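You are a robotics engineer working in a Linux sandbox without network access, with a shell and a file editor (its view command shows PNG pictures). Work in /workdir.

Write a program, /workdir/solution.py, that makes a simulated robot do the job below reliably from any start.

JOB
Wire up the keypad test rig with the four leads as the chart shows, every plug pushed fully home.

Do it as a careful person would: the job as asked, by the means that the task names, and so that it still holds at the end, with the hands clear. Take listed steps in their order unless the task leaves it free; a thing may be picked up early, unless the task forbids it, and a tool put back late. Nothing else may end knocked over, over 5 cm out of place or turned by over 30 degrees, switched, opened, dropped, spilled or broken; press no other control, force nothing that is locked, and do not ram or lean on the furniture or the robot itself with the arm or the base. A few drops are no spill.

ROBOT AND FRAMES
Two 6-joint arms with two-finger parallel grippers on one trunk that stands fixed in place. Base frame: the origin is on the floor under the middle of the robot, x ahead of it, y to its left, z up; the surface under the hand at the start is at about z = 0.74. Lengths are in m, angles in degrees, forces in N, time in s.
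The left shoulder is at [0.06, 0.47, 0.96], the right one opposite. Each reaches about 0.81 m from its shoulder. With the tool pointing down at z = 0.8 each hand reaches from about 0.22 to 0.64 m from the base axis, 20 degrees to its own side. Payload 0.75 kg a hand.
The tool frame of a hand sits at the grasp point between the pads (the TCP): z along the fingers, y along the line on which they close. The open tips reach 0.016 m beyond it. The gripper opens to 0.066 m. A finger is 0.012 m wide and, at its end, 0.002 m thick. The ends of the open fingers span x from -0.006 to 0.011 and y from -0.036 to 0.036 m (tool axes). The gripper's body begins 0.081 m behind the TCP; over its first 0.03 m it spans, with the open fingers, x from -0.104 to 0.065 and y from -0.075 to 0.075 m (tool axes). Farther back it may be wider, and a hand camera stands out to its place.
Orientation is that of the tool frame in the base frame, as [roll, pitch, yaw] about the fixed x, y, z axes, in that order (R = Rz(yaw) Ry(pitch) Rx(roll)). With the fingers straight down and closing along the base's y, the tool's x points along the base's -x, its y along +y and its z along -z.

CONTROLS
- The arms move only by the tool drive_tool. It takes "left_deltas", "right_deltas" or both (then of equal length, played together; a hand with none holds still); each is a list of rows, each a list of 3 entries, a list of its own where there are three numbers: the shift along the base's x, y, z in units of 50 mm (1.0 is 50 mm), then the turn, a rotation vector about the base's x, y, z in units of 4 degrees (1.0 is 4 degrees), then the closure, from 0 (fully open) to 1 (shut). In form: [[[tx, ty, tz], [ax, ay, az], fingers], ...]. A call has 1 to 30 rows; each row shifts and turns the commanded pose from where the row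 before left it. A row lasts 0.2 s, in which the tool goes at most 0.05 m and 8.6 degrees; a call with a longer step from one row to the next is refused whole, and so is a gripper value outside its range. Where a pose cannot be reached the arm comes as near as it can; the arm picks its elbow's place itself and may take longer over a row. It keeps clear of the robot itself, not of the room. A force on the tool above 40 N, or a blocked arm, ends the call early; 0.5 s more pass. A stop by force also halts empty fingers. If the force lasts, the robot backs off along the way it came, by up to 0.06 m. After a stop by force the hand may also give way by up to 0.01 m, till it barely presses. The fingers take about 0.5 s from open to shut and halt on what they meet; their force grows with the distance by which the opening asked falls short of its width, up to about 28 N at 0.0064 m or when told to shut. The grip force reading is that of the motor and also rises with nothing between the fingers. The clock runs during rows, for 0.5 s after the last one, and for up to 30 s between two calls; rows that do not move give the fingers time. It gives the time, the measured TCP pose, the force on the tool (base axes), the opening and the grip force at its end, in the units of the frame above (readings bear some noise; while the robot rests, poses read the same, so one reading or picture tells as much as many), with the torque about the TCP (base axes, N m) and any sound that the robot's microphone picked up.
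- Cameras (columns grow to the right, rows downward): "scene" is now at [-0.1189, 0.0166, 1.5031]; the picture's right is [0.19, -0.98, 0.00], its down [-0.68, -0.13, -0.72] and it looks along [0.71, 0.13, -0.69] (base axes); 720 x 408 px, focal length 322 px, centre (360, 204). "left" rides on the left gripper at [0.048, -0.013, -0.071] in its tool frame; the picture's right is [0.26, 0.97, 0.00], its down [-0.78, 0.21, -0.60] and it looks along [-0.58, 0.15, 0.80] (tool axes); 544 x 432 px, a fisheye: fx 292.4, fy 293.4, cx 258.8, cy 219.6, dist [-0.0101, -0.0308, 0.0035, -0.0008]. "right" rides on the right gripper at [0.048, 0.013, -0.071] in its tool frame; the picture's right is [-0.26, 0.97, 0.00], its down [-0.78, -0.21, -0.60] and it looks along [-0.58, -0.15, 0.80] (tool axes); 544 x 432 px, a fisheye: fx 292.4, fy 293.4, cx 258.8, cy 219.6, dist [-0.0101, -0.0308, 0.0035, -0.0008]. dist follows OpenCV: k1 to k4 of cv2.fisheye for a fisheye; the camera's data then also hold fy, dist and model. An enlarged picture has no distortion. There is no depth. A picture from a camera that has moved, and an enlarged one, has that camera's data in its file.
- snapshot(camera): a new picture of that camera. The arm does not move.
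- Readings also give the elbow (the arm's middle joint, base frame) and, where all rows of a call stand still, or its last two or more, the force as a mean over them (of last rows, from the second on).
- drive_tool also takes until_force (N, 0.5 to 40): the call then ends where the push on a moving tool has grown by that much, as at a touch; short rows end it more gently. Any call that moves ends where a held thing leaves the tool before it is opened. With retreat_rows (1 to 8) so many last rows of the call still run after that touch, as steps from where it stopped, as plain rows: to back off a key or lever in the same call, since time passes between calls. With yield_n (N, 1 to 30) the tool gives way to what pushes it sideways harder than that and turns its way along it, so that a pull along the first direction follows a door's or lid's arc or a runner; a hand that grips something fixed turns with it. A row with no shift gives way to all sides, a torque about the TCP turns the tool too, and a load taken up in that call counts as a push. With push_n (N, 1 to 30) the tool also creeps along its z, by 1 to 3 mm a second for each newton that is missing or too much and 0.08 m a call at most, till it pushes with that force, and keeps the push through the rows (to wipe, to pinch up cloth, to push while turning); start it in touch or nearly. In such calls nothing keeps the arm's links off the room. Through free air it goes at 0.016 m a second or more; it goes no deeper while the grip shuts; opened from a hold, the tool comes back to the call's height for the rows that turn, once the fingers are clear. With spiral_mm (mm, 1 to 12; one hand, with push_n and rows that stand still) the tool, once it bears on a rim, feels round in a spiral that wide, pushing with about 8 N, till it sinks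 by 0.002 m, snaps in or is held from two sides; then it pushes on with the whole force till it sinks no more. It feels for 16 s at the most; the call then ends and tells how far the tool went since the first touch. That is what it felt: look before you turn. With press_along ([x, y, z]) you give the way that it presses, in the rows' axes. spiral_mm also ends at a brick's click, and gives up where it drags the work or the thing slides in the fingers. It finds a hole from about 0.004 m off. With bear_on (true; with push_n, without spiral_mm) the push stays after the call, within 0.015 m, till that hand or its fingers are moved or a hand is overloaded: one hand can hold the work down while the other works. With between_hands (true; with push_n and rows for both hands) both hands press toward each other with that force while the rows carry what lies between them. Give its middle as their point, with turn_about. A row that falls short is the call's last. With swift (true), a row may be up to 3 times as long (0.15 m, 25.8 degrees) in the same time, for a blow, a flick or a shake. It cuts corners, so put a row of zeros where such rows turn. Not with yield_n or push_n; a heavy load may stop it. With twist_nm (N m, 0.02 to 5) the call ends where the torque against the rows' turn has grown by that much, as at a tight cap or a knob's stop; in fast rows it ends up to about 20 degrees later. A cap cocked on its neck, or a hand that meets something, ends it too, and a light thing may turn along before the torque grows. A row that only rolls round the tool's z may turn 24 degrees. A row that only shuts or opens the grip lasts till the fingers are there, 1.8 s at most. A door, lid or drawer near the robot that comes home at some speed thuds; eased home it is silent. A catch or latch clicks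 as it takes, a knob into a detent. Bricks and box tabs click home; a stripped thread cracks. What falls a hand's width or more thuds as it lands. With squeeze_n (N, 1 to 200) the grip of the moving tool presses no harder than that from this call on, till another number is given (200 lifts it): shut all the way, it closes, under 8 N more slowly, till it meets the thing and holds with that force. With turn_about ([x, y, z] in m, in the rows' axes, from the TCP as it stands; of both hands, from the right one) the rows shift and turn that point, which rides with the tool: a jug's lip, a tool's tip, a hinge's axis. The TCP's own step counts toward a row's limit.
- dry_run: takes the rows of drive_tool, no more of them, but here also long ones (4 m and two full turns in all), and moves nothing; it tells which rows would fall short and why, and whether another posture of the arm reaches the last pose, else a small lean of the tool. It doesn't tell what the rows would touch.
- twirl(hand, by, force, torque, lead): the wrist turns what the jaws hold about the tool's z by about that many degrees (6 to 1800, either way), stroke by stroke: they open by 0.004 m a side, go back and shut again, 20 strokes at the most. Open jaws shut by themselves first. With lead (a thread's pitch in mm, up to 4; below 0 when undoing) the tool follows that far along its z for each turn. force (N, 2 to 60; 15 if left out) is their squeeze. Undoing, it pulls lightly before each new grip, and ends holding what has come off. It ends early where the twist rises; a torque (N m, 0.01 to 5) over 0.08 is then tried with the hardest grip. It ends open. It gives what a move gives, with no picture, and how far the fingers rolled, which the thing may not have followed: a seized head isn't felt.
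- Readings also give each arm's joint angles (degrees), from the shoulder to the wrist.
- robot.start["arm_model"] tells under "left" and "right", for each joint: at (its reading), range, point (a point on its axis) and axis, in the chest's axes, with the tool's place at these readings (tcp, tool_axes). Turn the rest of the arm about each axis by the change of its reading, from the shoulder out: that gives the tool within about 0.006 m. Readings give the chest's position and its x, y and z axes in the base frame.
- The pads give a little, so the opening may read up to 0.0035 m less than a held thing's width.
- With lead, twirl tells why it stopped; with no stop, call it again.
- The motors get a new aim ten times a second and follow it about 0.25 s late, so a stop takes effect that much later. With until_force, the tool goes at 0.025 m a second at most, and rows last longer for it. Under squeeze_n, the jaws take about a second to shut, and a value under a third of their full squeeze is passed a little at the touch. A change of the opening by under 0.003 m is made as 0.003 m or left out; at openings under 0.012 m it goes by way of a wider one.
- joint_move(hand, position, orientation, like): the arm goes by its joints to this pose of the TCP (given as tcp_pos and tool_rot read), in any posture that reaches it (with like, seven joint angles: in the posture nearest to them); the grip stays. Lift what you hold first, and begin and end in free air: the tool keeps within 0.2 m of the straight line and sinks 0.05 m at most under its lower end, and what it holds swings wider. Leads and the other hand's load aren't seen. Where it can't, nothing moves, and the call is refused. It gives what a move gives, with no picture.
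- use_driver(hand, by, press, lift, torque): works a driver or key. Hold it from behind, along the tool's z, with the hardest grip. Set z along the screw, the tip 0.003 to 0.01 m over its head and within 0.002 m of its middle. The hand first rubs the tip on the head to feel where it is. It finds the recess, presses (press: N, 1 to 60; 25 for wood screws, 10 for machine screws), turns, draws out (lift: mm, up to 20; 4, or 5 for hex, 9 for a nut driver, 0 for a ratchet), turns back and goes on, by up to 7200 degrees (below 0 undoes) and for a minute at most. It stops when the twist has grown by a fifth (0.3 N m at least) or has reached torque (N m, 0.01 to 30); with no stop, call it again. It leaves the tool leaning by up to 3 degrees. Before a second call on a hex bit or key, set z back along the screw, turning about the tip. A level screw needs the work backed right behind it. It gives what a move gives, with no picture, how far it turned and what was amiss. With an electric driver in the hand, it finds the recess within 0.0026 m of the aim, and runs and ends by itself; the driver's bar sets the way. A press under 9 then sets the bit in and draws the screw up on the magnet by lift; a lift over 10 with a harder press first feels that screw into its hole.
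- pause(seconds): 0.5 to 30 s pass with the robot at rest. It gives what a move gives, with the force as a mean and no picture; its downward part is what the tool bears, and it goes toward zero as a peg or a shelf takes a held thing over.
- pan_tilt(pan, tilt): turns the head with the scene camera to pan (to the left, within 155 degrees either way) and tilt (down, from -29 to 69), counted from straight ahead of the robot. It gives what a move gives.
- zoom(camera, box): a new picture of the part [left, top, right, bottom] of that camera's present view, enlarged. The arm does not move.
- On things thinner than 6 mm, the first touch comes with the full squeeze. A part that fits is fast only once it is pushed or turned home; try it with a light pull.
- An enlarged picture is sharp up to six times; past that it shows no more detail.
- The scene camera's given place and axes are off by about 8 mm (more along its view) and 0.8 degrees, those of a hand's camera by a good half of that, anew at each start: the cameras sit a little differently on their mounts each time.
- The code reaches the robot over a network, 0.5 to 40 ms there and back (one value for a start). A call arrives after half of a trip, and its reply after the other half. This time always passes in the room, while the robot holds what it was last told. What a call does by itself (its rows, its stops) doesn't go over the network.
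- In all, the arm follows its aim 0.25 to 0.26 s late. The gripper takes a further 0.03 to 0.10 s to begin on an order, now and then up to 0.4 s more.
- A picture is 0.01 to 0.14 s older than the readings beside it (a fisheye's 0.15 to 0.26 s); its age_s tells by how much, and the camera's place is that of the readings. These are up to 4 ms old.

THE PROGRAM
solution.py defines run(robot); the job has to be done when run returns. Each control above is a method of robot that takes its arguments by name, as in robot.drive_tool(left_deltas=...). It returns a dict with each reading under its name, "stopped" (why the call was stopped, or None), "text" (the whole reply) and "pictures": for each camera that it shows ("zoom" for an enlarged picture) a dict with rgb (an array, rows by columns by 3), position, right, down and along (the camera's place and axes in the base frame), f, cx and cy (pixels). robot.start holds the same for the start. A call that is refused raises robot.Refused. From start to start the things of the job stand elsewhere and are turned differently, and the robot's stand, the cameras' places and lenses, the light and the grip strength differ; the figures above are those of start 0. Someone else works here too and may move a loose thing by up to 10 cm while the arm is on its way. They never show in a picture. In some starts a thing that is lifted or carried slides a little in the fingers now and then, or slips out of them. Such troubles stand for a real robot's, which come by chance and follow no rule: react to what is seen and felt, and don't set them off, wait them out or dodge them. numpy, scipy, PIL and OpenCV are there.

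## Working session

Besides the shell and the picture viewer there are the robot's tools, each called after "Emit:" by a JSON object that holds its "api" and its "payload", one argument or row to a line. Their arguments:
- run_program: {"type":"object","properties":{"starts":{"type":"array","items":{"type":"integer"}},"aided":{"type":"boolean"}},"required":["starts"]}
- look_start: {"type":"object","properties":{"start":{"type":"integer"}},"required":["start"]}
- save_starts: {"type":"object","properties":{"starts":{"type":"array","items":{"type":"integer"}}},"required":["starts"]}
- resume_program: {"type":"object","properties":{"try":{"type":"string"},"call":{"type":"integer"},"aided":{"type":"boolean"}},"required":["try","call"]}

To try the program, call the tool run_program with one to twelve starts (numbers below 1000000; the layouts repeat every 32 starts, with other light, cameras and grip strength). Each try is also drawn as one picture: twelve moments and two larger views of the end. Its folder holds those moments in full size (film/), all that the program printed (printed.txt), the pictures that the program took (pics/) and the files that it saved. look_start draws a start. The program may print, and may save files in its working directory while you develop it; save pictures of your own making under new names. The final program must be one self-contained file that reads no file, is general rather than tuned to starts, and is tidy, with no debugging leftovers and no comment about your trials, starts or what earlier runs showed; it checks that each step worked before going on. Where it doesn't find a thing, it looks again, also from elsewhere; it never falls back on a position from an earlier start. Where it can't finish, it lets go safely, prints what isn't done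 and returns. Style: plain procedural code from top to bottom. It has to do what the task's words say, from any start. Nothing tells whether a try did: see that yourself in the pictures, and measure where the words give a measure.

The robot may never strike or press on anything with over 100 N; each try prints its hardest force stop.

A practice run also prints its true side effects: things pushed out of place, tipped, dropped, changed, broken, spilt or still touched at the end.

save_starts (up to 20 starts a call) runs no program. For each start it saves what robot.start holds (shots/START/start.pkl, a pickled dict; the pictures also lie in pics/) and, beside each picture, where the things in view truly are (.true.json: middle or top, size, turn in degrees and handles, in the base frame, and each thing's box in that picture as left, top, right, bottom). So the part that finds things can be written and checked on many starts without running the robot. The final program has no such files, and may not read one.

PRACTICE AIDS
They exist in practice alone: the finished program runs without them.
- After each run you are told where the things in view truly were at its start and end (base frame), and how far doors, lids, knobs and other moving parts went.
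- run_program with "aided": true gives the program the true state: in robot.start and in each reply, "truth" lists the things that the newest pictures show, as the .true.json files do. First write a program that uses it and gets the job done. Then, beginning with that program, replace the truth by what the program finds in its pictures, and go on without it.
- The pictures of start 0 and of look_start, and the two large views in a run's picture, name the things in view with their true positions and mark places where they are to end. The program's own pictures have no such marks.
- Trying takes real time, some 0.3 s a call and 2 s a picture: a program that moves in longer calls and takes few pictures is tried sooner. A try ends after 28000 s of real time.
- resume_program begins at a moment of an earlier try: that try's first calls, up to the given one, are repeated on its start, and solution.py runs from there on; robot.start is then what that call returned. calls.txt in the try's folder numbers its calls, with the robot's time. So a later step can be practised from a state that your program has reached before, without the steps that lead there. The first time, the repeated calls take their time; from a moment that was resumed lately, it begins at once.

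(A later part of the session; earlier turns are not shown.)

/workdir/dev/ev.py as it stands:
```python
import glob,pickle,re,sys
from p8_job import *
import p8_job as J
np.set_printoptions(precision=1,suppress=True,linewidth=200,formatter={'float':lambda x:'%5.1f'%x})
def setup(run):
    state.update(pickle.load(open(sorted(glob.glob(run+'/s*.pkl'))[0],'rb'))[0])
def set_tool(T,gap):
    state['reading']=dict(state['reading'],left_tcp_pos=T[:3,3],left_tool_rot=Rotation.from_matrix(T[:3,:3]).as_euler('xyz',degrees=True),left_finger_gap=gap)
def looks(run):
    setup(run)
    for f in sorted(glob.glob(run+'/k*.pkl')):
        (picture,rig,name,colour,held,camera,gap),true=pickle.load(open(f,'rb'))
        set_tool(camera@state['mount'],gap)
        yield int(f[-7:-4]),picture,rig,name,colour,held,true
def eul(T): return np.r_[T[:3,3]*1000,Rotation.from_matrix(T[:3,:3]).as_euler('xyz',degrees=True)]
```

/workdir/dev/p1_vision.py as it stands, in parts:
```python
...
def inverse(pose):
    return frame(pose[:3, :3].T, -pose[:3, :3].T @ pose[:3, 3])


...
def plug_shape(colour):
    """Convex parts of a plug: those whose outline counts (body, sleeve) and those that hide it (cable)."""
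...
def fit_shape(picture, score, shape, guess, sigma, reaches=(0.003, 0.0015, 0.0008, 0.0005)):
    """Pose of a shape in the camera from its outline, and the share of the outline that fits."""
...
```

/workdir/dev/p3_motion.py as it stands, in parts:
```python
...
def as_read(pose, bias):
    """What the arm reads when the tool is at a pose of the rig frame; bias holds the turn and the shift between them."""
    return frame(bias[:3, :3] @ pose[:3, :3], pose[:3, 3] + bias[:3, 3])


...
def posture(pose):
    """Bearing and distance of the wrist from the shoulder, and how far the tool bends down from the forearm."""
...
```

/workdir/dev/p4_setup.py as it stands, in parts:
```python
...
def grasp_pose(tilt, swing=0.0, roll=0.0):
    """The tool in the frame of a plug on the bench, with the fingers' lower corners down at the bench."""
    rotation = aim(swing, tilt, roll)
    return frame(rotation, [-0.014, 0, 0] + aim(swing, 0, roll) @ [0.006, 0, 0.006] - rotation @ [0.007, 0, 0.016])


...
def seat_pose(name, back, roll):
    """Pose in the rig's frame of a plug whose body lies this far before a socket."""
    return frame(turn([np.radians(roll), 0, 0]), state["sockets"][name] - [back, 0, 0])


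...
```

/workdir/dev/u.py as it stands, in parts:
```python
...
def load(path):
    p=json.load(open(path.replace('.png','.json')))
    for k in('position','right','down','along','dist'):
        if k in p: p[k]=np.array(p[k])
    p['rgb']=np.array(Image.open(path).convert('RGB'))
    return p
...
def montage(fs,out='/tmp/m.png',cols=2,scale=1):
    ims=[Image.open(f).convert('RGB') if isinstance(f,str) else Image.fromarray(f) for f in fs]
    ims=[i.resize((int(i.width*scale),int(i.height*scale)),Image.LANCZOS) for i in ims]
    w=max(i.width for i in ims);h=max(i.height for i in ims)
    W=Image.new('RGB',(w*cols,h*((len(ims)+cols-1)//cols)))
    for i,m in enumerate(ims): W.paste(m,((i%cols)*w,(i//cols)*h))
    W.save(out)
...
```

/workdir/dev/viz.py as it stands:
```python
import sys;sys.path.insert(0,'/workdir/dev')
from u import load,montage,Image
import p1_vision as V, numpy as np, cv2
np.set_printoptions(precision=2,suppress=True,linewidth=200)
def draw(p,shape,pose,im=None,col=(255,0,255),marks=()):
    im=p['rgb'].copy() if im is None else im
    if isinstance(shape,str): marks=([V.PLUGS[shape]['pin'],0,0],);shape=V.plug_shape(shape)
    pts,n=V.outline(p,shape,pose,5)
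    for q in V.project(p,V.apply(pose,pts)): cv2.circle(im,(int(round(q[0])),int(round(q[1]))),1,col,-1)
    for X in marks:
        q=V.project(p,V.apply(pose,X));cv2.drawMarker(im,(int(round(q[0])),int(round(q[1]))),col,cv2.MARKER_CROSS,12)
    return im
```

View /tmp/m.png

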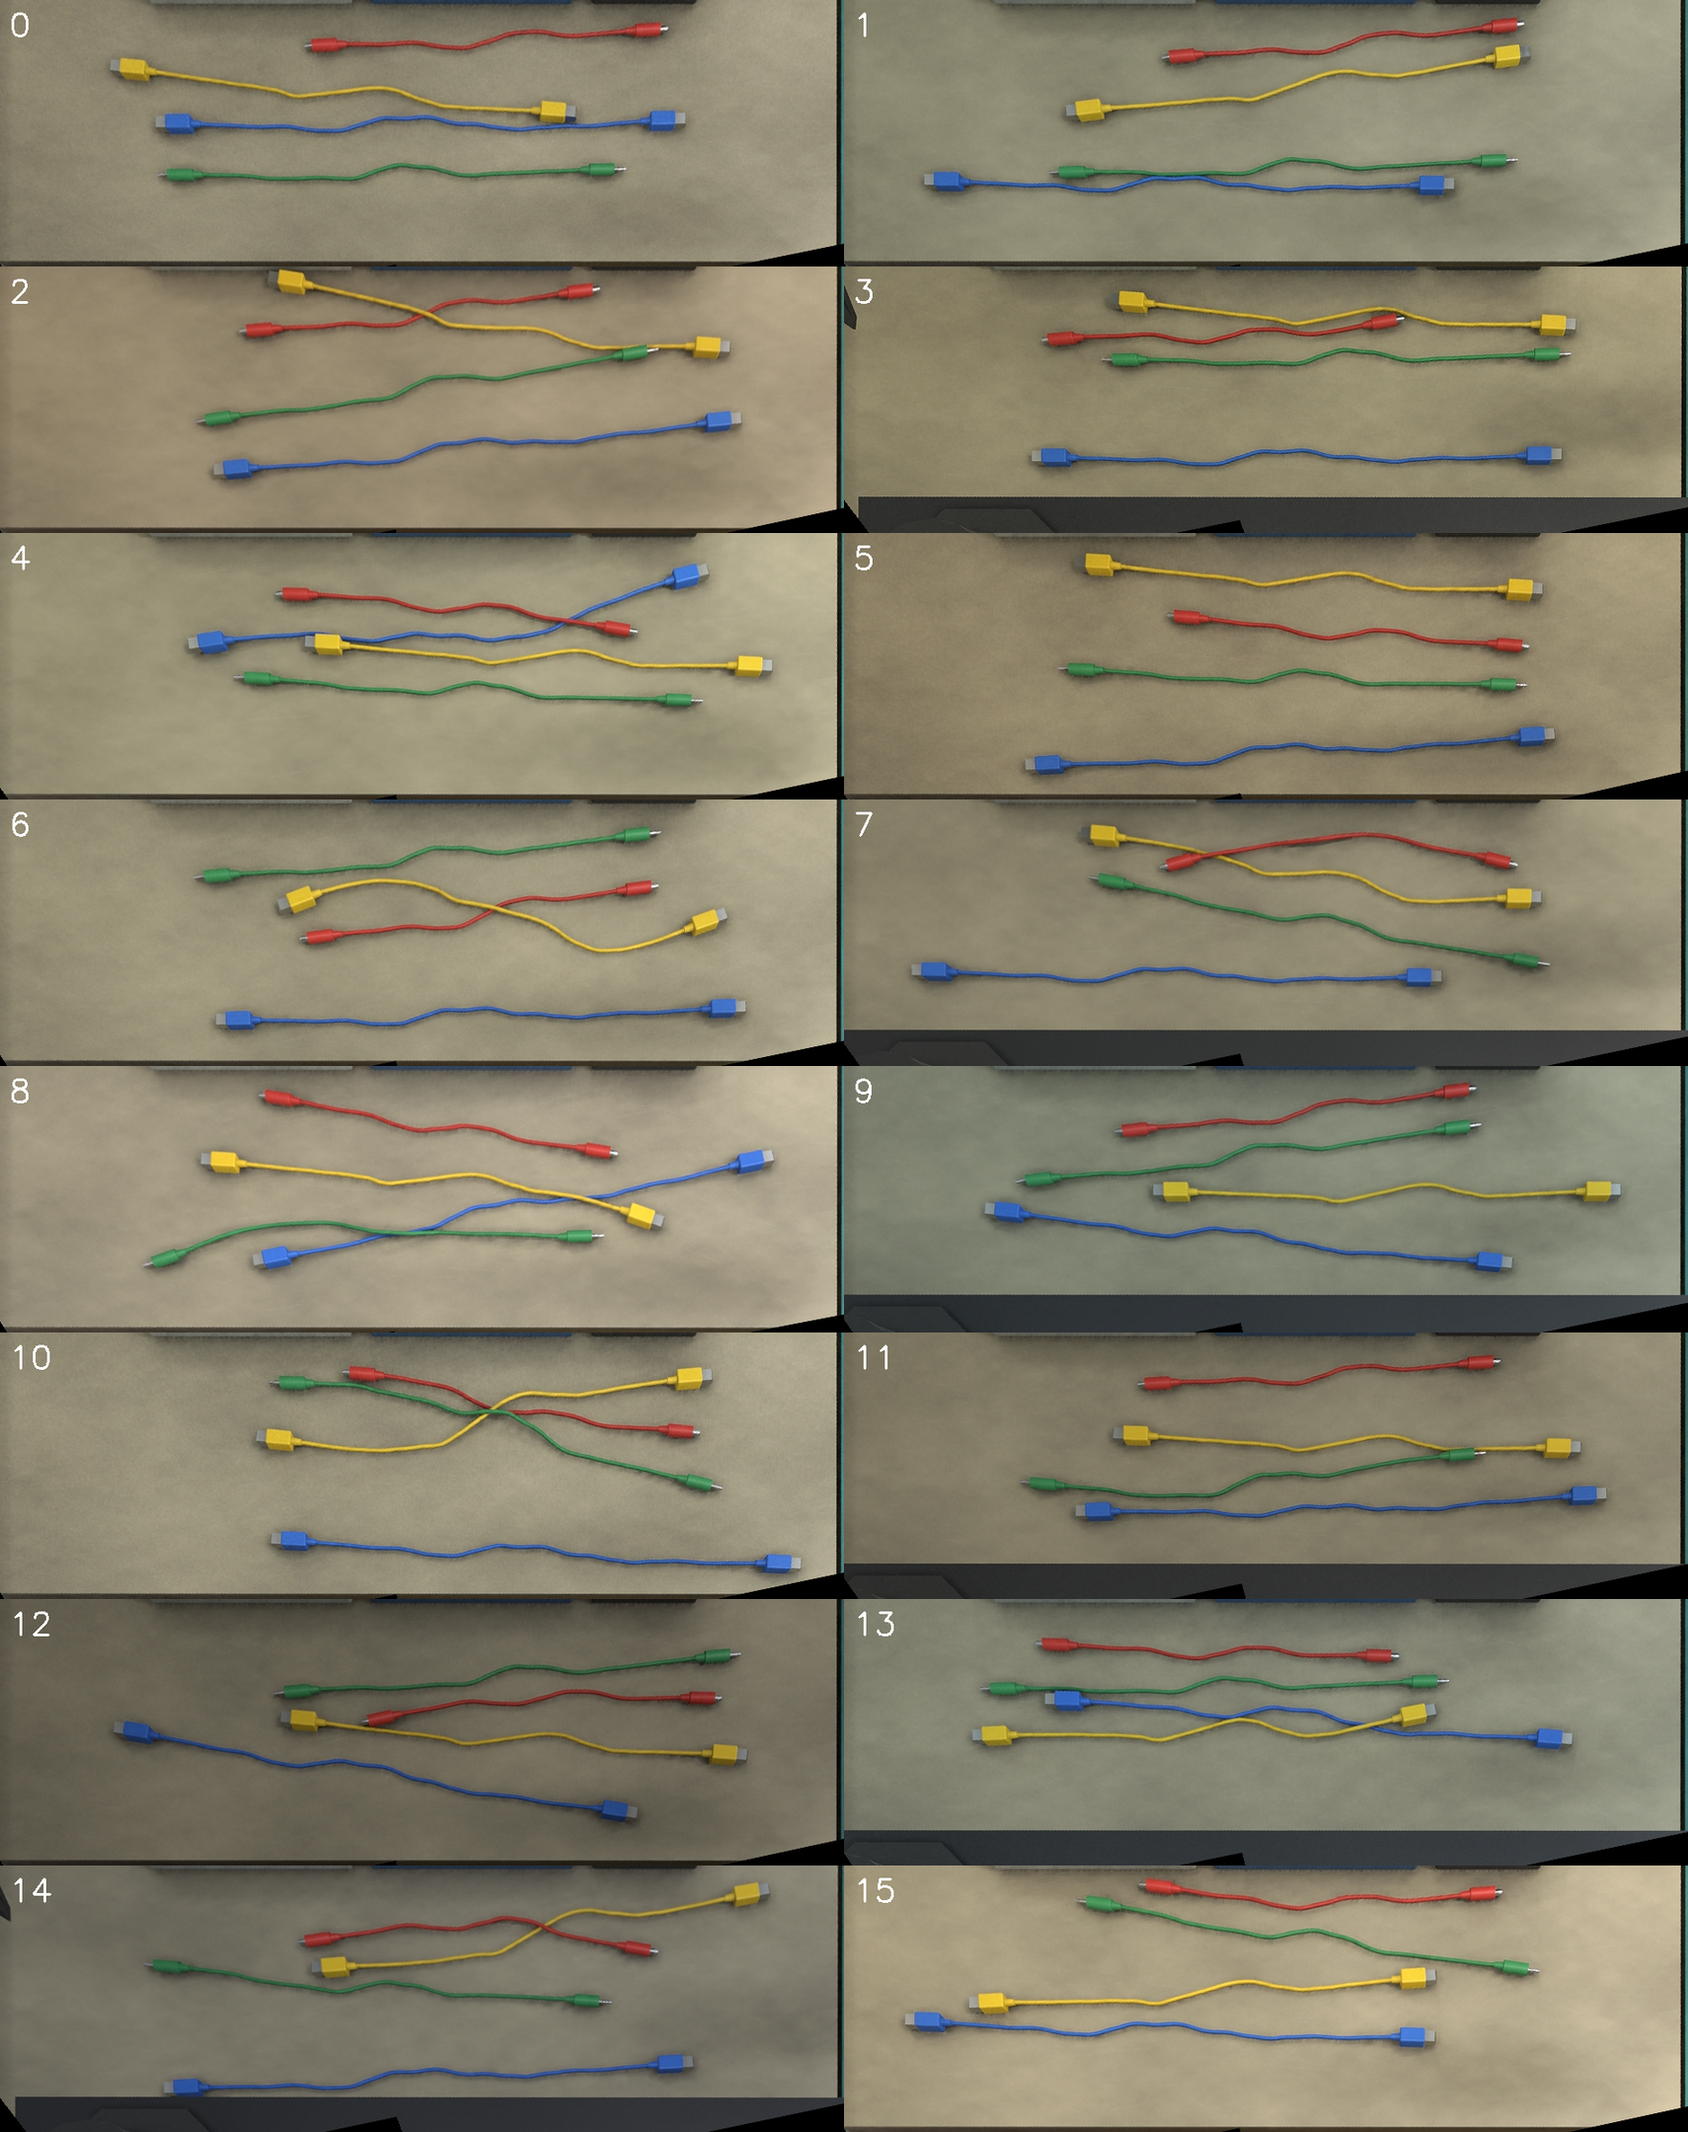

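```bash
cd /workdir; cat runs/035_start0/printed.txt; awk '/step red plug/{f=1} /step (blue|green|yellow)/{f=0} f' runs/035_start0/log.txt | grep -v "  at \|  held\|plug red\|  off" | cut -c1-200 | head -120
```

```text
  45.7  * step blue plug A
 100.9  * pushed A True [14.47 -0.14  0.16] [-6.6  2.2  1.6]
 107.5  * step blue plug COLS
 160.7  * pushed COLS True [13.56  0.03 -0.18] [-9.7 11.2  3.1]
 168.2  * step yellow plug ROWS
 224.7  * pushed ROWS True [13.23 -0.07  0.06] [-4.1  4.2  3.3]
 232.0  * step yellow cable (array([-64.83, 377.01]), array([-160.,  380.]))
 267.0  * step yellow plug C
 317.7  * pushed C True [14.25 -0.17 -0.51] [-7.9  3.6  4.5]
 324.7  * step red plug 5 V
 394.9  * pushed 5 V True [10.76  0.02  0.36] [-6.7  9.4  2.2]
 403.1  * step red plug LAMP
 453.3  * pushed LAMP False [ 8.15  0.18 -1.3 ] [-2.6  2.6  2.5]
 481.6  * pushed LAMP False [ 7.46  0.12 -0.31] [ 1.7 -1.1  1.3]
 511.2  * pushed LAMP True [12.52 -0.08  0.53] [-7.4  9.  -0.3]
 518.9  * step green plug TRIG
 571.0  * pushed TRIG True [16.95  0.9  -0.92] [-5.2  2.8  6.5]
 577.9  * step green plug START
 633.0  * pushed START True [15.19 -0.42 -0.34] [-11.6  13.5   3.7]
 640.8  * end {'A': 'blue', 'COLS': 'blue', 'ROWS': 'yellow', 'C': 'yellow', '5 V': 'red', 'LAMP': 'red', 'TRIG': 'green', 'START': 'green'}
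 324.7  * step red plug 5 V
 342.9    down [0.52 0.36 5.09] mm [-0.09 -0.25  0.06] deg [-3.5  4.5  7.8]
 344.2    shut 0.0108 [0.7 0.5 6.4]
 346.6    draw 1.80 [-85.45 144.12  23.88] [-220.    420.     23.88]
 362.8    socket 0.34 [-1.31  0.41]
 362.8    miss [-38.64   1.05  -0.56] [ -48.64 -167.99   -0.39] mm [-40.14   1.01   0.11] deg TRUE [-38.51   1.42  -1.42   1.    89.  ]
 366.6    socket 0.57 [0.33 0.41]
 366.6    miss [-20.76  -1.21  -0.99] [ -30.76 -170.21   -0.98] mm [-40.22   0.06  -0.13] deg TRUE [-21.5  -1.   -1.    0.   90. ]
 370.1    socket 0.39 [0.76 0.01]
 370.1    miss [-8.57 -0.27 -0.44] [ -18.57 -169.25   -0.42] mm [-40.02   0.14  -0.27] deg TRUE [-9.5  0.  -1.   0.  90. ]
 370.1    lined call 298
 370.9    push 0 [-7.79 -0.72 -0.14] 0.00 [0. 0. 0.] [-11.6  16.2   4.7] [ -1.83  28.53 -40.  ] []
 371.6    push 1 [-4.67  0.73  0.06] 0.55 [0.55 0.   0.  ] [-12.1  15.3   4. ] [ -1.73  28.53 -39.99] []
 372.3    push 2 [-2.59 -0.82  0.76] 0.35 [0.35 0.   0.  ] [-12.   16.2   5. ] [ -1.83  28.53 -40.  ] []
 373.0    push 3 [0.61 0.32 0.21] 0.48 [0.48 0.   0.  ] [-12.8  16.3   4.5] [ -1.65  28.4  -40.03] []
 373.7    push 4 [ 0.65 -0.51 -0.89] 0.26 [0.26 0.   0.  ] [-15.1  17.9   4.6] [ -1.65  28.2  -39.9 ] []
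 374.4    push 5 [ 1.04 -0.63 -1.12] 1.05 [1.05 0.   0.  ] [-11.   13.8   3.8] [ -1.69  28.17 -39.81] []
 375.4    push 6 [ 1.74 -0.39 -1.05] 1.72 [1.72 0.   0.  ] [-10.8  14.1   3.1] [ -1.63  28.13 -39.73] []
 376.1    push 7 [ 1.68 -0.58 -0.86] 2.30 [2.3 0.  0. ] [-11.6  11.4   2.4] [ -1.79  28.37 -39.66] []
 376.8    push 8 [ 1.82 -0.35 -0.93] 3.11 [1.71 1.89 1.07] [-14.1  14.3   2.8] [ -1.85  28.22 -39.62] []
 377.5    push 9 [ 2.28 -0.13 -0.22] 3.87 [1.65 3.04 1.79] [-7.7  6.2  1.3] [ -1.97  28.5  -39.63] []
 378.2    push 10 [ 2.34 -0.04 -0.4 ] 4.52 [2.75 2.6  1.62] [-11.    7.1   2.5] [ -1.81  28.25 -39.7 ] []
 378.9    push 11 [ 2.68  0.17 -0.22] 5.30 [3.2  3.05 1.93] [-11.7  11.    1.3] [ -1.97  28.5  -39.63] []
 379.6    push 12 [ 2.76  0.22 -0.21] 5.99 [4.45 2.4  1.68] [-12.2   9.6   1.3] [ -1.71  28.25 -39.69] []
 380.4    push 13 [3.81 0.71 0.06] 6.76 [5.33 2.27 1.68] [-7.5  5.3  2. ] [ -1.34  28.2  -39.59] []
 381.1    push 14 [3.83 0.58 0.13] 7.22 [ 8.47 -1.    0.1 ] [-19.7  19.4   4.4] [ -1.48  28.37 -39.64] []
 381.9    push 15 [4.34 0.63 0.18] 8.02 [ 9.86 -1.84 -0.28] [-12.9   9.7   2.8] [ -1.66  28.49 -39.62] []
 382.6    push 16 [4.83 0.57 0.13] 8.65 [12.1  -3.85 -1.25] [-17.6  13.4   3.2] [ -1.67  28.49 -39.91] []
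 383.3    push 17 [ 5.79  0.3  -0.26] 9.29 [14.22 -5.71 -2.14] [-14.5  10.3   5.1] [ -2.15  29.02 -39.87] []
 384.0    push 18 [ 5.67  0.06 -0.38] 9.78 [16.57 -7.88 -3.16] [-20.8  18.5   3.6] [ -2.13  28.94 -39.99] []
 384.9    push 19 [ 6.07 -0.04 -0.59] 10.62 [16.86 -7.21 -2.73] [-11.2   5.7   2.3] [ -2.02  28.85 -40.1 ] []
 385.6    push 20 [ 5.95 -0.23 -0.56] 11.29 [17.75 -7.37 -2.7 ] [-22.2  17.3   3.4] [ -2.18  28.9  -40.2 ] []
 386.3    push 21 [ 6.01 -0.12 -0.5 ] 12.13 [17.62 -6.12 -1.97] [-16.4  10.3   2.3] [ -2.17  29.1  -40.04] []
 387.0    push 22 [ 5.97 -0.22 -0.52] 12.91 [17.93 -5.46 -1.55] [-22.4  18.4   3.4] [ -2.26  29.02 -40.16] []
 387.8    push 23 [ 6.21  0.02 -0.34] 13.72 [17.97 -4.43 -0.94] [-14.5   8.7   1. ] [ -2.11  29.06 -39.95] []
 388.6    push 24 [ 6.27 -0.17 -0.26] 14.44 [18.81 -4.52 -0.9 ] [-16.7   6.3   1.8] [ -2.08  28.89 -40.19] []
 389.3    push 25 [ 6.76 -0.24  0.15] 15.22 [19.19 -3.96 -0.56] [-10.5   0.9   1.4] [ -2.    29.17 -40.19] []
 390.0    push 26 [ 6.76 -0.29  0.2 ] 15.86 [20.42 -4.56 -0.86] [-17.4   7.2   1.6] [ -2.18  29.3  -40.16] []
 390.9    push 27 [ 6.84 -0.19  0.15] 16.66 [20.85 -4.04 -0.59] [-16.5   9.5   1.9] [ -2.1   29.18 -40.2 ] []
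 391.6    push 28 [ 6.85 -0.34  0.2 ] 17.43 [21.47 -3.81 -0.47] [-25.9  18.6   3.1] [ -2.28  29.3  -40.17] []
 392.3    push 29 [10.74  1.42  1.68] 18.23 [21.84 -3.21 -0.17] [-20.6  11.5   0.3] [ -2.33  29.67 -40.34] ['heard: snap']
 393.0    push 30 [10.99  1.06  1.18] 17.79 [ 31.17 -15.02  -6.24] [-26.5  23.3   5.7] [ -2.34  29.87 -40.47] []
 394.9  * pushed 5 V True [10.76  0.02  0.36] [-6.7  9.4  2.2]
 403.1 #061 survey call 335
 403.1    options red [(array([-131.17,  131.35]), 77)] [(0.0, 'plug')]
 403.1    options green [(array([-196.23,  342.2 ]), 90), (array([-190.36, -161.62]), -89)] [(0.0, 'plug'), (1.0, 'plug')]
 403.1  * step red plug LAMP
 420.4    down [ 1.24 -0.06 -2.47] mm [-0.01  0.03  0.15] deg [-0.7  1.4  7. ]
 421.7    shut 0.0108 [-2.6  0.4  7.9]
 432.1    socket 0.88 [-0.37 -0.04]
 432.1    miss [-37.5   -0.19   1.05] [-47.5  -78.22   0.94] mm [-14.94  -0.47   0.27] deg TRUE [-39.5    0.42   1.     1.    90.  ]
 435.7    socket 0.87 [0.76 0.03]
 435.7    miss [-20.59  -1.42   0.02] [-30.59 -79.38  -0.04] mm [-15.12  -0.25  -0.18] deg TRUE [-23.5   -1.     0.58   0.    89.  ]
 439.1    socket 0.87 [ 0.2  -0.01]
 439.1    miss [-8.34 -0.04  0.27] [-18.34 -77.97   0.2 ] mm [-15.12  -0.25  -0.34] deg TRUE [-10.5   -0.     0.58   0.    89.  ]
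 439.1    lined call 361
 439.9    push 0 [-7.15 -0.59  0.37] 0.00 [0. 0. 0.] [-10.7  14.3   2.4] [ -1.16  24.99 -15.13] []
 440.6    push 1 [-3.85  0.41  0.67] 0.51 [0.51 0.   0.  ] [-11.3  14.2   2.8] [ -1.16  24.99 -15.13] []
 441.3    push 2 [-1.85 -0.69 -0.63] 0.20 [0.2 0.  0. ] [-12.   15.1   3.1] [ -1.16  24.99 -15.13] []
 442.0    push 3 [1.05 0.51 0.87] 0.39 [0.39 0.   0.  ] [-12.2  14.5   2.7] [ -1.16  24.99 -15.13] []
 442.8    push 4 [ 2.55  0.19 -0.04] 0.24 [0.24 0.   0.  ] [-11.8  14.6   2.6] [ -1.22  24.98 -15.05] []
 443.5    push 5 [ 3.1   0.26 -0.2 ] 0.63 [0.63 0.   0.  ] [-16.4  16.9   4.8] [ -1.05  24.65 -14.9 ] []
 444.2    push 6 [ 4.05  0.26 -0.05] 1.39 [1.39 0.   0.  ] [-10.7  11.1   4.1] [ -1.13  24.96 -14.87] []
 444.9    push 7 [ 4.54  0.25 -0.01] 2.00 [2. 0. 0.] [-17.7  19.    3.7] [ -0.96  24.84 -14.78] []
 445.6    push 8 [ 4.92  0.39 -0.06] 2.78 [2.78 0.   0.  ] [-17.7  19.2   4.7] [ -1.03  24.74 -14.8 ] []
 446.3    push 9 [ 5.3   0.17 -0.12] 3.61 [ 4.1  -0.45 -0.23] [-13.4  10.    6.3] [ -1.07  24.63 -14.73] []
 447.0    push 10 [ 5.42  0.28 -0.17] 4.44 [ 5.3  -0.75 -0.36] [-17.3  16.5   5.5] [ -0.89  24.73 -14.7 ] []
 447.7    push 11 [ 5.84  0.38 -0.02] 5.37 [ 6.34 -0.86 -0.34] [-18.5  16.6   4.5] [ -0.92  24.83 -14.69] []
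 448.4    push 12 [ 7.44  0.46 -0.11] 6.18 [ 7.69 -1.35 -0.61] [-5.6  1.5  4.8] [ -0.9   24.85 -14.87] []
 449.1    push 13 [ 7.54  0.33 -0.2 ] 6.53 [ 9.91 -2.91 -1.6 ] [-20.8  18.6   5.4] [ -0.95  24.86 -14.96] []
 449.9    push 14 [ 7.86  0.29 -0.14] 7.47 [10.95 -3.03 -1.58] [-8.9  3.1  6.9] [ -1.02  24.98 -15.04] []
 450.7    push 15 [ 7.95  0.33 -0.34] 8.33 [12.15 -3.33 -1.7 ] [-25.7  22.6   5.6] [ -1.17  24.97 -14.96] []
 451.4    push 16 [ 8.15  0.33 -0.74] 9.27 [13.14 -3.39 -1.62] [-27.9  24.5   5.9] [ -1.17  24.97 -14.96] []
 451.4    top TRUE [ 5.5 -0.   0.   0.  90. ]
 453.3  * pushed LAMP False [ 8.15  0.18 -1.3 ] [-2.6  2.6  2.5]
 462.2    socket 0.89 [-0.05 -0.1 ]
 462.2    miss [-18.68  -0.95  13.82] [-28.66 -79.04  13.25] mm [-15.82  -3.15   0.61] deg TRUE [-20.54  -1.42  14.26  -1.    93.  ]
 465.6    socket 0.90 [ 0.05 -0.02]
 465.6    miss [-8.57 -0.48  0.89] [-18.55 -78.55   0.23] mm [-15.82  -3.63   0.5 ] deg TRUE [-10.54  -1.42   1.26  -1.    93.  ]
 465.6    lined call 391
 466.4    push 0 [-6.47 -1.28  0.09] 0.00 [0. 0. 0.] [-11.5  14.5   2.1] [ -0.94  25.18 -15.81] []
 467.1    push 1 [-4.47 -0.18  0.39] 0.16 [0.16 0.   0.  ] [-10.5  13.7   2.2] [ -0.94  25.18 -15.81] []
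 467.8    push 2 [-1.57  0.82  0.39] 0.35 [0.35 0.   0.  ] [-11.4  13.7   2.8] [ -0.94  25.18 -15.81] []
 468.5    push 3 [ 0.33 -0.81  0.7 ] 0.20 [0.2 0.  0. ] [-11.7  14.2   2.7] [ -0.98  25.19 -15.9 ] []
 469.3    push 4 [ 2.11  0.   -0.32] 0.43 [0.43 0.   0.  ] [-13.3  15.4   4.2] [ -0.94  24.96 -15.75] []
 470.0    push 5 [ 2.47  0.06 -0.34] 0.72 [0.72 0.   0.  ] [-16.4  18.3   4.6] [ -1.    24.74 -15.6 ] []
 470.7    push 6 [ 3.11 -0.02 -0.5 ] 1.55 [1.55 0.   0.  ] [-12.8  14.4   3.7] [ -1.09  25.02 -15.39] []
 471.4    push 7 [ 4.5   0.08 -0.15] 2.28 [2.28 0.   0.  ] [-15.9  16.5   3.3] [ -0.86  24.92 -15.39] []
 472.1    push 8 [ 4.89  0.33 -0.6 ] 2.72 [2.72 0.   0.  ] [-18.9  18.7   4.7] [ -0.94  24.82 -15.41] []
 472.8    push 9 [ 6.01  0.41 -0.21] 3.55 [ 3.84 -0.24  0.  ] [-10.3   9.    5. ] [ -1.05  25.01 -15.3 ] []
 473.5    push 10 [ 6.31  0.41 -0.31] 4.09 [ 5.68 -1.34 -0.65] [-14.4  11.4   5.3] [ -1.05  25.01 -15.3 ] []
 474.2    push 11 [ 6.93  0.27 -0.24] 4.95 [ 6.88 -1.65 -0.74] [-7.   1.2  5. ] [ -0.9   25.14 -15.54] []
 474.9    push 12 [ 7.03  0.27 -0.24] 5.68 [ 8.27 -2.19 -1.02] [-11.2   6.5   6.1] [ -0.9   25.14 -15.54] []
 475.6    push 13 [ 7.01  0.21 -0.38] 6.62 [ 9.28 -2.26 -0.96] [-23.9  22.1   6.3] [ -1.18  25.05 -15.57] []
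 476.4    push 14 [ 7.12  0.34 -0.38] 7.61 [10.11 -2.13 -0.75] [-13.    7.2   5. ] [ -0.92  25.05 -15.65] []
 477.1    push 15 [ 7.11  0.28 -0.38] 8.55 [11.11 -2.2  -0.67] [-23.8  18.6   4.7] [ -1.02  25.05 -15.65] []
 477.8    push 16 [ 7.32  0.4  -0.34] 9.53 [12.   -2.13 -0.49] [-19.4  13.9   5.7] [ -1.06  25.14 -15.47] []
 478.5    push 17 [ 7.33  0.3  -0.29] 10.43 [13.11 -2.34 -0.51] [-26.2  20.7   4.2] [ -1.29  25.24 -15.47] []
 479.2    push 18 [ 7.43  0.55 -0.09] 11.41 [14.04 -2.32 -0.38] [-17.9   9.8   5.3] [ -1.19  25.24 -15.46] []
 479.9    push 19 [ 7.43  0.55 -0.09] 12.34 [15.23 -2.62 -0.48] [-20.5  11.4   3.9] [ -1.19  25.24 -15.46] []
 480.6    push 20 [ 7.55  0.58 -0.15] 13.32 [16.34 -2.81 -0.51] [-20.1  12.1   4.3] [ -1.17  25.33 -15.36] []
 481.6  STOP stopped in row 1 (left hand): the force on the tool passed its limit at 40 N (the readings
 481.6    push 21 [ 7.46  0.12 -0.31] 14.26 [17.53 -3.11 -0.61] [ 1.7 -1.1  1.3] [ -1.15  25.42 -15.26] ['stops so far: 1, the hardest at 40 N']
 481.6  * pushed LAMP False [ 7.46  0.12 -0.31] [ 1.7 -1.1  1.3]
 490.7    socket 0.87 [ 0.67 -0.1 ]
 490.7    miss [-19.14  -4.1   10.07] [-29.12 -82.01   9.58] mm [-16.38  -2.64  -0.51] deg TRUE [-21.53  -4.84   9.84  -2.    92.  ]
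 494.1    socket 0.84 [-0.01 -0.35]
 494.1    miss [-11.14   2.9   -5.03] [-21.13 -74.97  -5.6 ] mm [-16.03  -3.18  -0.74] deg TRUE [-14.53   2.16  -5.16  -2.    92.  ]
 494.1    lined call 424
 494.9    push 0 [-8.64  0.9  -2.33] 0.00 [0. 0. 0.] [-11.4  13.7   1.7] [ -0.93  22.29 -16.09] ['stops so far: 1, the hardest at 40 N']
 495.6    push 1 [-6.46  1.19 -1.18] 0.00 [0. 0. 0.] [-11.9  14.3   2.2] [ -0.91  22.19 -16.1 ] ['stops so far: 1, the hardest at 40 N']
 496.4    push 2 [-3.96 -0.11  0.22] 0.12 [0.12 0.   0.  ] [-13.   14.1   1.9] [ -0.91  22.19 -16.1 ] ['stops so far: 1, the hardest at 40 N']
 497.1    push 3 [-1.54 -0.17  0.46] 0.12 [0.12 0.   0.  ] [-10.6  13.8   1.9] [ -0.89  22.28 -16.  ] ['stops so far: 1, the hardest at 40 N']
 497.8    push 4 [ 0.78 -0.05  2.12] 0.16 [0.16 0.   0.  ] [-11.7  14.3   2.7] [ -0.66  22.39 -16.06] ['stops so far: 1, the hardest at 40 N']
 498.5    push 5 [2.76 0.33 0.31] 0.22 [0.22 0.   0.  ] [-12.7  15.3   1.7] [ -0.46  22.17 -15.98] ['stops so far: 1, the hardest at 40 N']
 499.2    push 6 [3.33 0.28 0.2 ] 0.43 [0.43 0.   0.  ] [-14.4  17.2   2.7] [ -0.53  21.94 -15.83] ['stops so far: 1, the hardest at 40 N']
 499.9    push 7 [4.51 0.49 0.23] 1.18 [1.18 0.   0.  ] [-16.4  17.5   2.9] [ -0.53  21.82 -15.66] ['stops so far: 1, the hardest at 40 N']
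 500.6    push 8 [4.97 0.62 0.22] 1.69 [1.69 0.   0.  ] [-17.6  17.3   3.2] [ -0.64  21.61 -15.6 ] ['stops so far: 1, the hardest at 40 N']
 501.3    push 9 [5.81 0.52 0.37] 2.48 [2.48 0.   0.  ] [-5.7  5.1  3.5] [ -0.72  21.92 -15.57] ['stops so far: 1, the hardest at 40 N']
 502.0    push 10 [5.9  0.52 0.32] 3.13 [ 3.94 -0.68 -0.29] [-21.7  20.9   3.9] [ -0.69  21.81 -15.58] ['stops so far: 1, the hardest at 40 N']
```

```bash
cd /workdir; ls runs/035_start0/pics | tail -8; cd dev; python3 -c "
from u import *
import glob
fs=sorted(glob.glob('../runs/035_start0/pics/*zoom*.png'))[-3:]
print([Image.open(f).size for f in fs])
montage(fs,cols=1,scale=1.5)
"
```

```text
603_zoom.json
603_zoom.png
604_zoom.json
604_zoom.png
605_zoom.json
605_zoom.png
606_zoom.json
606_zoom.png
[(720, 408), (720, 408), (720, 408)]
```

View /tmp/m.png

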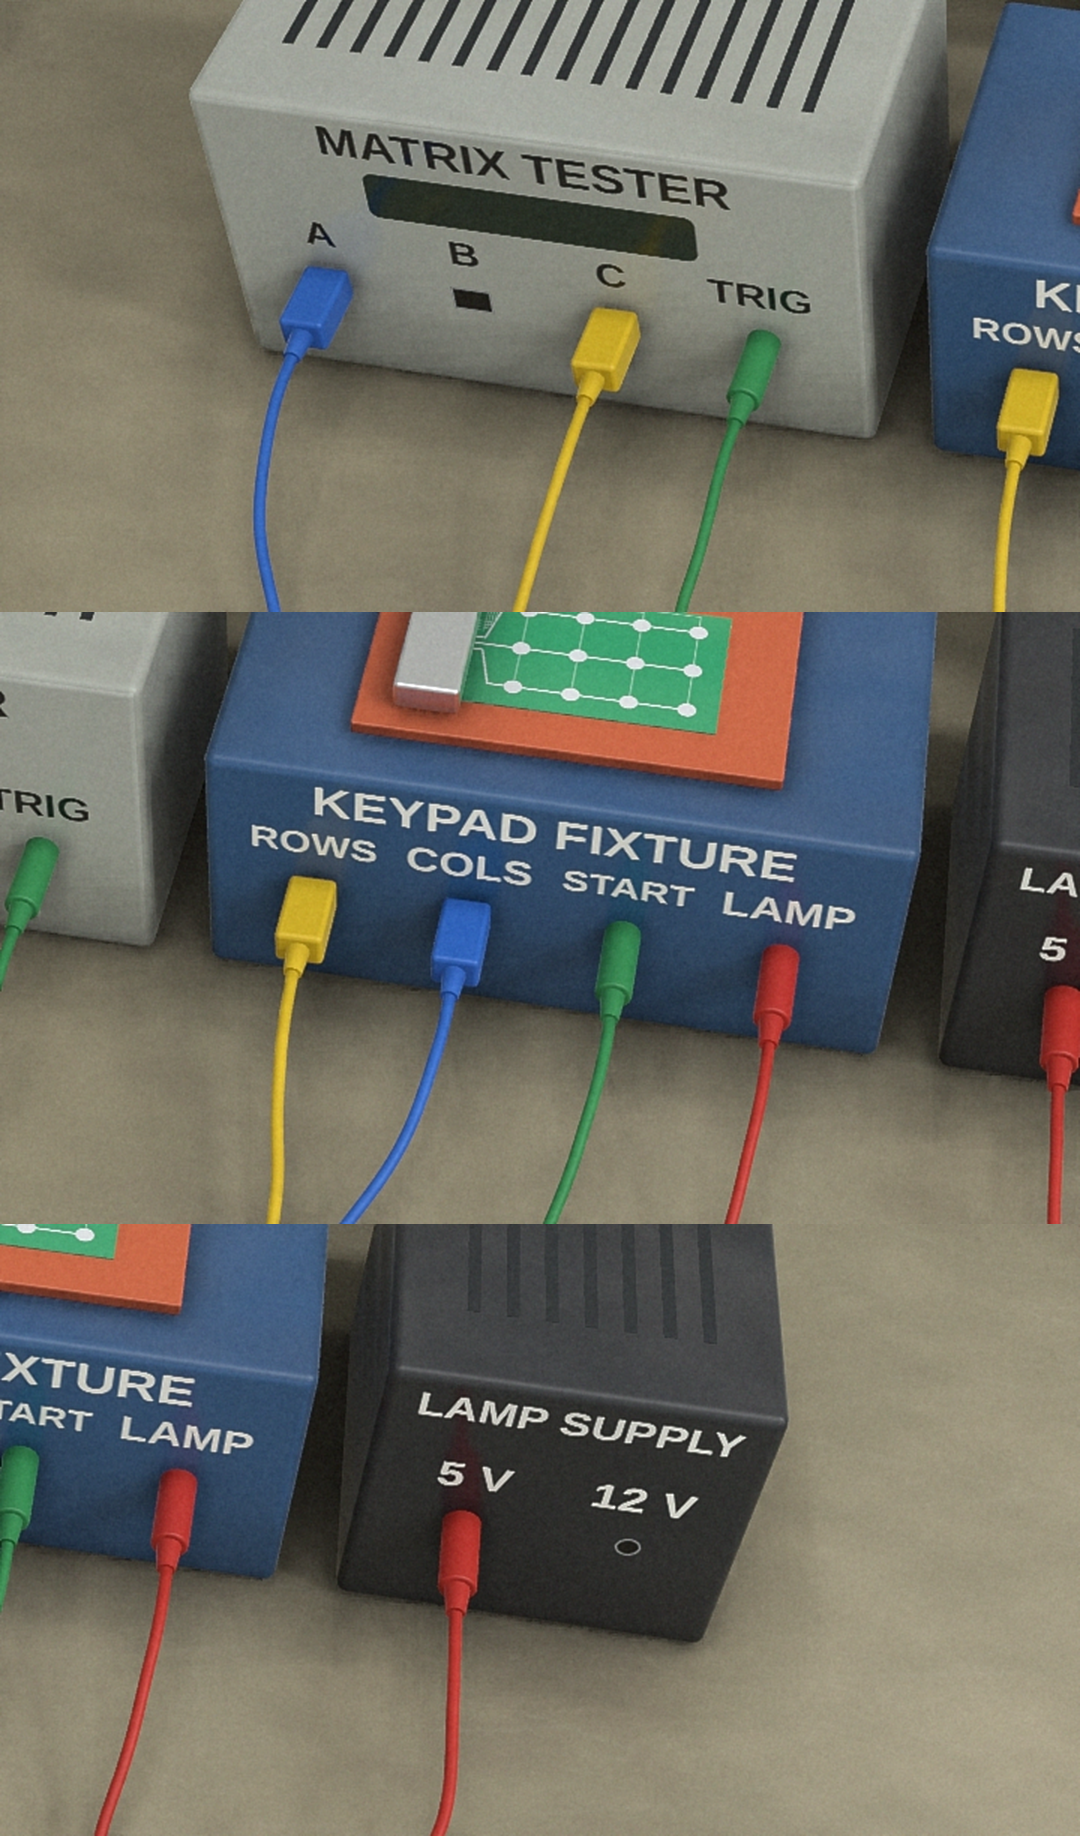

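```bash
cd /workdir; sed -n 312,346p runs/035_start3/log.txt | cut -c1-200; sed -n 401,420p runs/035_start3/log.txt | cut -c1-200; grep "  down" runs/035_start[03]/log.txt | cut -c1-200; sed -n '436,442p' runs/035_start3/calls.txt | cut -c1-400
```

```text
 365.9 #057 survey call 311
 365.9    options yellow [(array([-50.93, 221.05]), 90)] [(8.1, 'cable')]
 365.9    options blue [(array([-214.25,  306.9 ]), 89), (array([-212.06, -266.43]), -89)] [(3.1, 'plug')]
 365.9  * step yellow cable (array([-53.72,  43.78]), array([-140.,  -60.]))
 375.6 #058   cable 25
 377.0 #059   cable 25
 382.1 #060   cable 25
 382.1    aside -0.67 [ 81.89  22.34 -24.29] [-57.88  44.64 -27.81] [-6.7  7.9 11.8]
 387.3    cable gap 0.0000 [-57.88  43.84 -30.01]
 387.3  * FAILED
 396.4 #061 survey call 328
 396.4    options yellow [(array([-50.09, 220.66]), 90)] [(8.2, 'cable')]
 396.4    options blue [(array([-214.22,  306.9 ]), 89), (array([-212.05, -266.45]), -89)] [(3.1, 'plug')]
 396.4  * step yellow cable (array([-67.92,   8.74]), array([-120.,  -80.]))
 404.1 #062   cable 25
 405.5 #063   cable 25
 410.6 #064   cable 25
 410.6    aside -3.46 [ 22.49  22.4  -12.3 ] [-66.98  10.14 -24.81] [-3.9  3.3  5.8]
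 415.8    cable gap 0.0025 [-66.48   8.34 -26.81]
 419.8    carried 0.0025
 429.9 #065 survey call 347
 429.9    options yellow [(array([-46.44, 127.71]), 81)] [(9.8, 'cable')]
 429.9    options blue [(array([-214.18,  306.95]), 89), (array([-212.08, -266.39]), -89)] [(3.1, 'plug')]
 429.9  * step yellow cable (array([-61.59,  51.3 ]), array([-160.,   20.]))
 439.0 #066   cable 25
 440.4 #067   cable 25
 445.4 #068   cable 25
 445.4    aside -4.47 [ 76.53  21.63 -12.4 ] [-60.08  49.54 -28.41] [-3.4  2.6  8. ]
 451.9 #069   cable 25
 451.9    aside -2.39 [ 76.72  21.29 -13.22] [-62.08  46.74 -25.11] [-0.5  0.7  3.9]
 457.1    cable gap 0.0022 [-63.28  47.34 -30.11]
 461.5    carried 0.0022
 470.7 #070 survey call 371
 470.7    options yellow [(array([-28.04, 117.25]), 72)] [(13.8, 'cable')]
 470.7    options blue [(array([-214.34,  306.89]), 89), (array([-212.07, -266.42]), -89)] [(3.1, 'plug')]
 536.1 #078 survey call 424
 536.1    options yellow [(array([-28.11, 117.37]), 72)] []
 536.1    options blue [(array([-200.06,  358.47]), 41)] [(5.4, 'cable')]
 536.1  * step blue cable (array([-244.23,  320.91]), array([-160.,  400.]))
 546.8 #079   cable 25
 548.1 #080   cable 25
 553.3 #081   cable 25
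 553.3    aside 0.46 [-137.56   21.8   -11.67] [-244.73  323.26  -18.36] [ 0.7 -0.7  4.4]
 558.4    cable gap 0.0000 [-246.13  322.96  -23.56]
 558.4  * FAILED
 568.8 #082 survey call 442
 568.8    options yellow [(array([-28.02, 117.38]), 72)] []
 568.8    options blue [(array([-200.07,  358.51]), 41)] [(9.4, 'cable')]
 568.8  * step blue cable (array([-244.14,  320.83]), array([-160.,  400.]))
 579.6 #083   cable 25
 581.0 #084   cable 25
 586.0 #085   cable 25
 586.0    aside 0.65 [-137.62   22.12  -11.94] [-244.73  323.26  -19.36] [0.9 0.4 4.3]
 590.9    cable gap 0.0000 [-245.13  323.46  -24.76]
 590.9  * FAILED
runs/035_start0/log.txt:  64.0    down [-0.52 -2.13  0.4 ] mm [-0.35 -0.04 -0.02] deg [-3.  -0.3  4.3]
runs/035_start0/log.txt: 125.4    down [2.09 0.2  0.8 ] mm [-0.05 -0.36 -0.06] deg [-4.   4.9  5.5]
runs/035_start0/log.txt: 187.4    down [-0.74  0.65  0.91] mm [-0.13 -0.12  0.11] deg [-5.3  6.4  6.6]
runs/035_start0/log.txt: 285.1    down [ 0.4  -0.04 -0.07] mm [ 0.18 -0.1   0.22] deg [-5.1  0.2  5.3]
runs/035_start0/log.txt: 342.9    down [0.52 0.36 5.09] mm [-0.09 -0.25  0.06] deg [-3.5  4.5  7.8]
runs/035_start0/log.txt: 420.4    down [ 1.24 -0.06 -2.47] mm [-0.01  0.03  0.15] deg [-0.7  1.4  7. ]
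runs/035_start0/log.txt: 536.7    down [0.63 1.8  1.38] mm [ 0.2  -0.14 -0.28] deg [-2.1  1.2  6.4]
runs/035_start0/log.txt: 595.7    down [1.   0.79 1.67] mm [ 0.14  0.03 -0.02] deg [-5.5 11.1  7.1]
runs/035_start3/log.txt:  64.9    down [ 0.26 -1.7   1.16] mm [-0.85  0.49  0.14] deg [-3.6  1.2 11. ]
runs/035_start3/log.txt: 131.2    down [1.6  0.41 1.91] mm [-0.06 -0.54  0.06] deg [-3.5  4.8  8.5]
runs/035_start3/log.txt: 193.3    down [ 0.4  -0.23  2.88] mm [-0.42  0.16 -0.01] deg [-1.6 -0.7  5.7]
runs/035_start3/log.txt: 258.6    down [-1.08  0.76  1.13] mm [ 0.3  -0.11  0.57] deg [-5.3  4.4 11.7]
runs/035_start3/log.txt: 321.7    down [1.83 1.94 3.3 ] mm [ 0.12 -0.35  0.26] deg [-1.1  2.9  7.4]
runs/035_start3/log.txt: 490.0    down [-0.22  0.07  3.08] mm [ 0.21 -0.41 -0.47] deg [-2.8  6.7  6.5]
436 558.4 s drive_tool
437 559.7 s drive_tool
438 561.5 s drive_tool
439 568.0 s drive_tool
440 568.8 s drive_tool
441 568.8 s zoom
442 568.9 s zoom
```

```bash
cd /workdir/dev; cat > t.py <<'E'
from ev import *
def run_of(s): return sorted(glob.glob('../runs/03[67]_start%d'%s))[-1]
for s in (0,1,2,5,6,10,12,15,4,9,3):
    setup(run_of(s))
    out=[]
    for name in ('START','LAMP','5 V'):
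        b=state['local'][name];g=grasp_pose(state['tilt'][name])
        out.append(name+' '+' '.join('%d/%d'%(posture(as_read(seat_pose(name,0,r)@g,b))[1]*1000,posture(as_read(seat_pose(name,0.05,r)@g,b))[2]) for r in ((0,-15,-25) if name=='START' else (-15,-25,-35) if name=='LAMP' else (-25,-40,-45,-50))))
    print(s,' | '.join(out), state['tilt']['A'])
E
python3 t.py
```

```text
0 START 558/44 522/25 500/13 | LAMP 559/32 536/19 516/6 | 5 V 606/36 574/13 566/6 559/0 26
1 START 561/49 522/29 498/16 | LAMP 562/37 537/23 515/9 | 5 V 610/41 576/16 566/9 558/1 26
2 START 562/47 525/28 503/16 | LAMP 564/36 540/22 519/9 | 5 V 610/40 578/16 569/9 561/2 26
5 START 554/44 515/24 492/11 | LAMP 555/32 531/18 510/4 | 5 V 603/36 570/12 561/4 553/-2 26
6 START 561/47 524/27 501/14 | LAMP 564/35 540/21 519/8 | 5 V 610/40 577/15 568/8 560/1 20
10 START 557/46 521/27 499/15 | LAMP 558/34 535/21 515/7 | 5 V 605/37 573/13 564/6 557/0 26
12 START 567/51 529/31 505/18 | LAMP 570/39 545/25 522/12 | 5 V 618/45 584/19 574/12 565/4 26
15 START 564/50 527/30 504/18 | LAMP 565/38 541/24 519/10 | 5 V 613/42 580/18 570/10 562/3 26
4 START 525/38 489/20 468/8 | LAMP 526/27 503/14 483/2 | 5 V 571/28 539/7 531/0 523/-6 20
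9 START 529/43 489/23 465/10 | LAMP 530/31 505/17 482/3 | 5 V 579/32 545/9 535/1 527/-5 20
3 START 443/25 407/7 386/-4 | LAMP 445/13 422/0 403/-12 | 5 V 491/10 460/-10 452/-17 446/-24 20
```

```bash
cd /workdir/dev; cat > t.py <<'E'
from ev import *
from u import *
import viz,time
def pics(run,n): return [load('%s/pics/%03d_zoom.png'%(run,k)) for k in (n-1,n)]
def stands_out(name,colour,picture,empty):
    change=np.abs(picture["rgb"].astype(np.float32)-empty["rgb"]).max(2)
    score=np.clip(change/np.float32(0.5*state["bench"]["scene"].max()),0,1)
    seat=state["rig_in_head"]@seat_pose(name,0.002,0)
    pose,share=fit_shape(picture,score,plug_shape(colour),seat,np.array([0.01,0.02,0.02,0.01,0.0003,0.0002]),(0.005,0.003,0.002))
    return (inverse(state["rig_in_head"]@seat_pose(name,0,0))@pose),share,pose
for run in ('../runs/035_start0','../runs/035_start3'):
    setup(run)
    calls=[int(l.split()[-1]) for l in open(run+'/log.txt') if 'survey call' in l]
    E=pics(run,calls[0]);ims=[]
    for n in calls[1:10]:
        P=pics(run,n);o=[]
        for c,ends in state['wiring'].items():
            for name in ends:
                i=int(SOCKETS[name]>0.055)
                d,share,pose=stands_out(name,c,P[i],E[i]);o.append('%s %4.1f/%.2f'%(name,-d[0,3]*1000,share))
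        print(n,' | '.join(o))
    montage([p['rgb'] for p in P[::-1]],cols=2)
E
time python3 t.py
```

```text
Traceback (most recent call last):
  File "/workdir/dev/t.py", line 14, in <module>
    E=pics(run,calls[0]);ims=[]
  File "/workdir/dev/t.py", line 4, in pics
    def pics(run,n): return [load('%s/pics/%03d_zoom.png'%(run,k)) for k in (n-1,n)]
                             ~~~~^^^^^^^^^^^^^^^^^^^^^^^^^^^^^^^^^
  File "/workdir/dev/u.py", line 4, in load
    p=json.load(open(path.replace('.png','.json')))
                ~~~~^^^^^^^^^^^^^^^^^^^^^^^^^^^^^^
FileNotFoundError: [Errno 2] No such file or directory: '../runs/035_start0/pics/046_zoom.json'

real	0m0.607s
user	0m0.694s
sys	0m0.069s
```

```bash
cd /workdir; ls runs/035_start0/pics | grep png | tr '\n' ' ' | cut -c1-900; echo; sed -n 40,50p runs/035_start0/calls.txt; grep "survey call" runs/035_start0/log.txt
```

```text
000_left.png 000_right.png 000_scene.png 004_zoom.png 007_scene.png 008_zoom.png 009_zoom.png 010_zoom.png 011_zoom.png 013_zoom.png 016_zoom.png 018_zoom.png 020_zoom.png 023_zoom.png 025_zoom.png 027_zoom.png 029_zoom.png 032_zoom.png 034_zoom.png 036_zoom.png 038_zoom.png 041_zoom.png 043_zoom.png 045_zoom.png 048_zoom.png 052_zoom.png 053_zoom.png 057_zoom.png 059_zoom.png 061_zoom.png 070_zoom.png 077_zoom.png 081_zoom.png 086_zoom.png 113_zoom.png 114_zoom.png 118_zoom.png 120_zoom.png 122_zoom.png 131_zoom.png 136_zoom.png 140_zoom.png 145_zoom.png 172_zoom.png 173_zoom.png 177_zoom.png 179_zoom.png 181_zoom.png 189_zoom.png 195_zoom.png 199_zoom.png 203_zoom.png 230_zoom.png 231_zoom.png 235_zoom.png 237_zoom.png 241_zoom.png 252_zoom.png 253_zoom.png 256_zoom.png 258_zoom.png 260_zoom.png 268_zoom.png 273_zoom.png 277_zoom.png 281_zoom.png 304_zoom.png 305_zoom.png 309_zoom.png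 

40 37.7 s zoom
41 39.1 s drive_tool
42 39.1 s zoom
43 41.4 s drive_tool
44 45.7 s drive_tool
45 45.7 s zoom
46 45.8 s zoom
47 53.0 s drive_tool
48 54.8 s drive_tool
49 54.8 s zoom
50 56.2 s drive_tool
  45.7 #017 survey call 46
 107.5 #025 survey call 97
 168.2 #033 survey call 149
 232.0 #041 survey call 202
 267.0 #045 survey call 221
 324.7 #053 survey call 270
 403.1 #061 survey call 335
 518.9 #073 survey call 451
 577.9 #081 survey call 501
 640.8 #089 survey call 555
```

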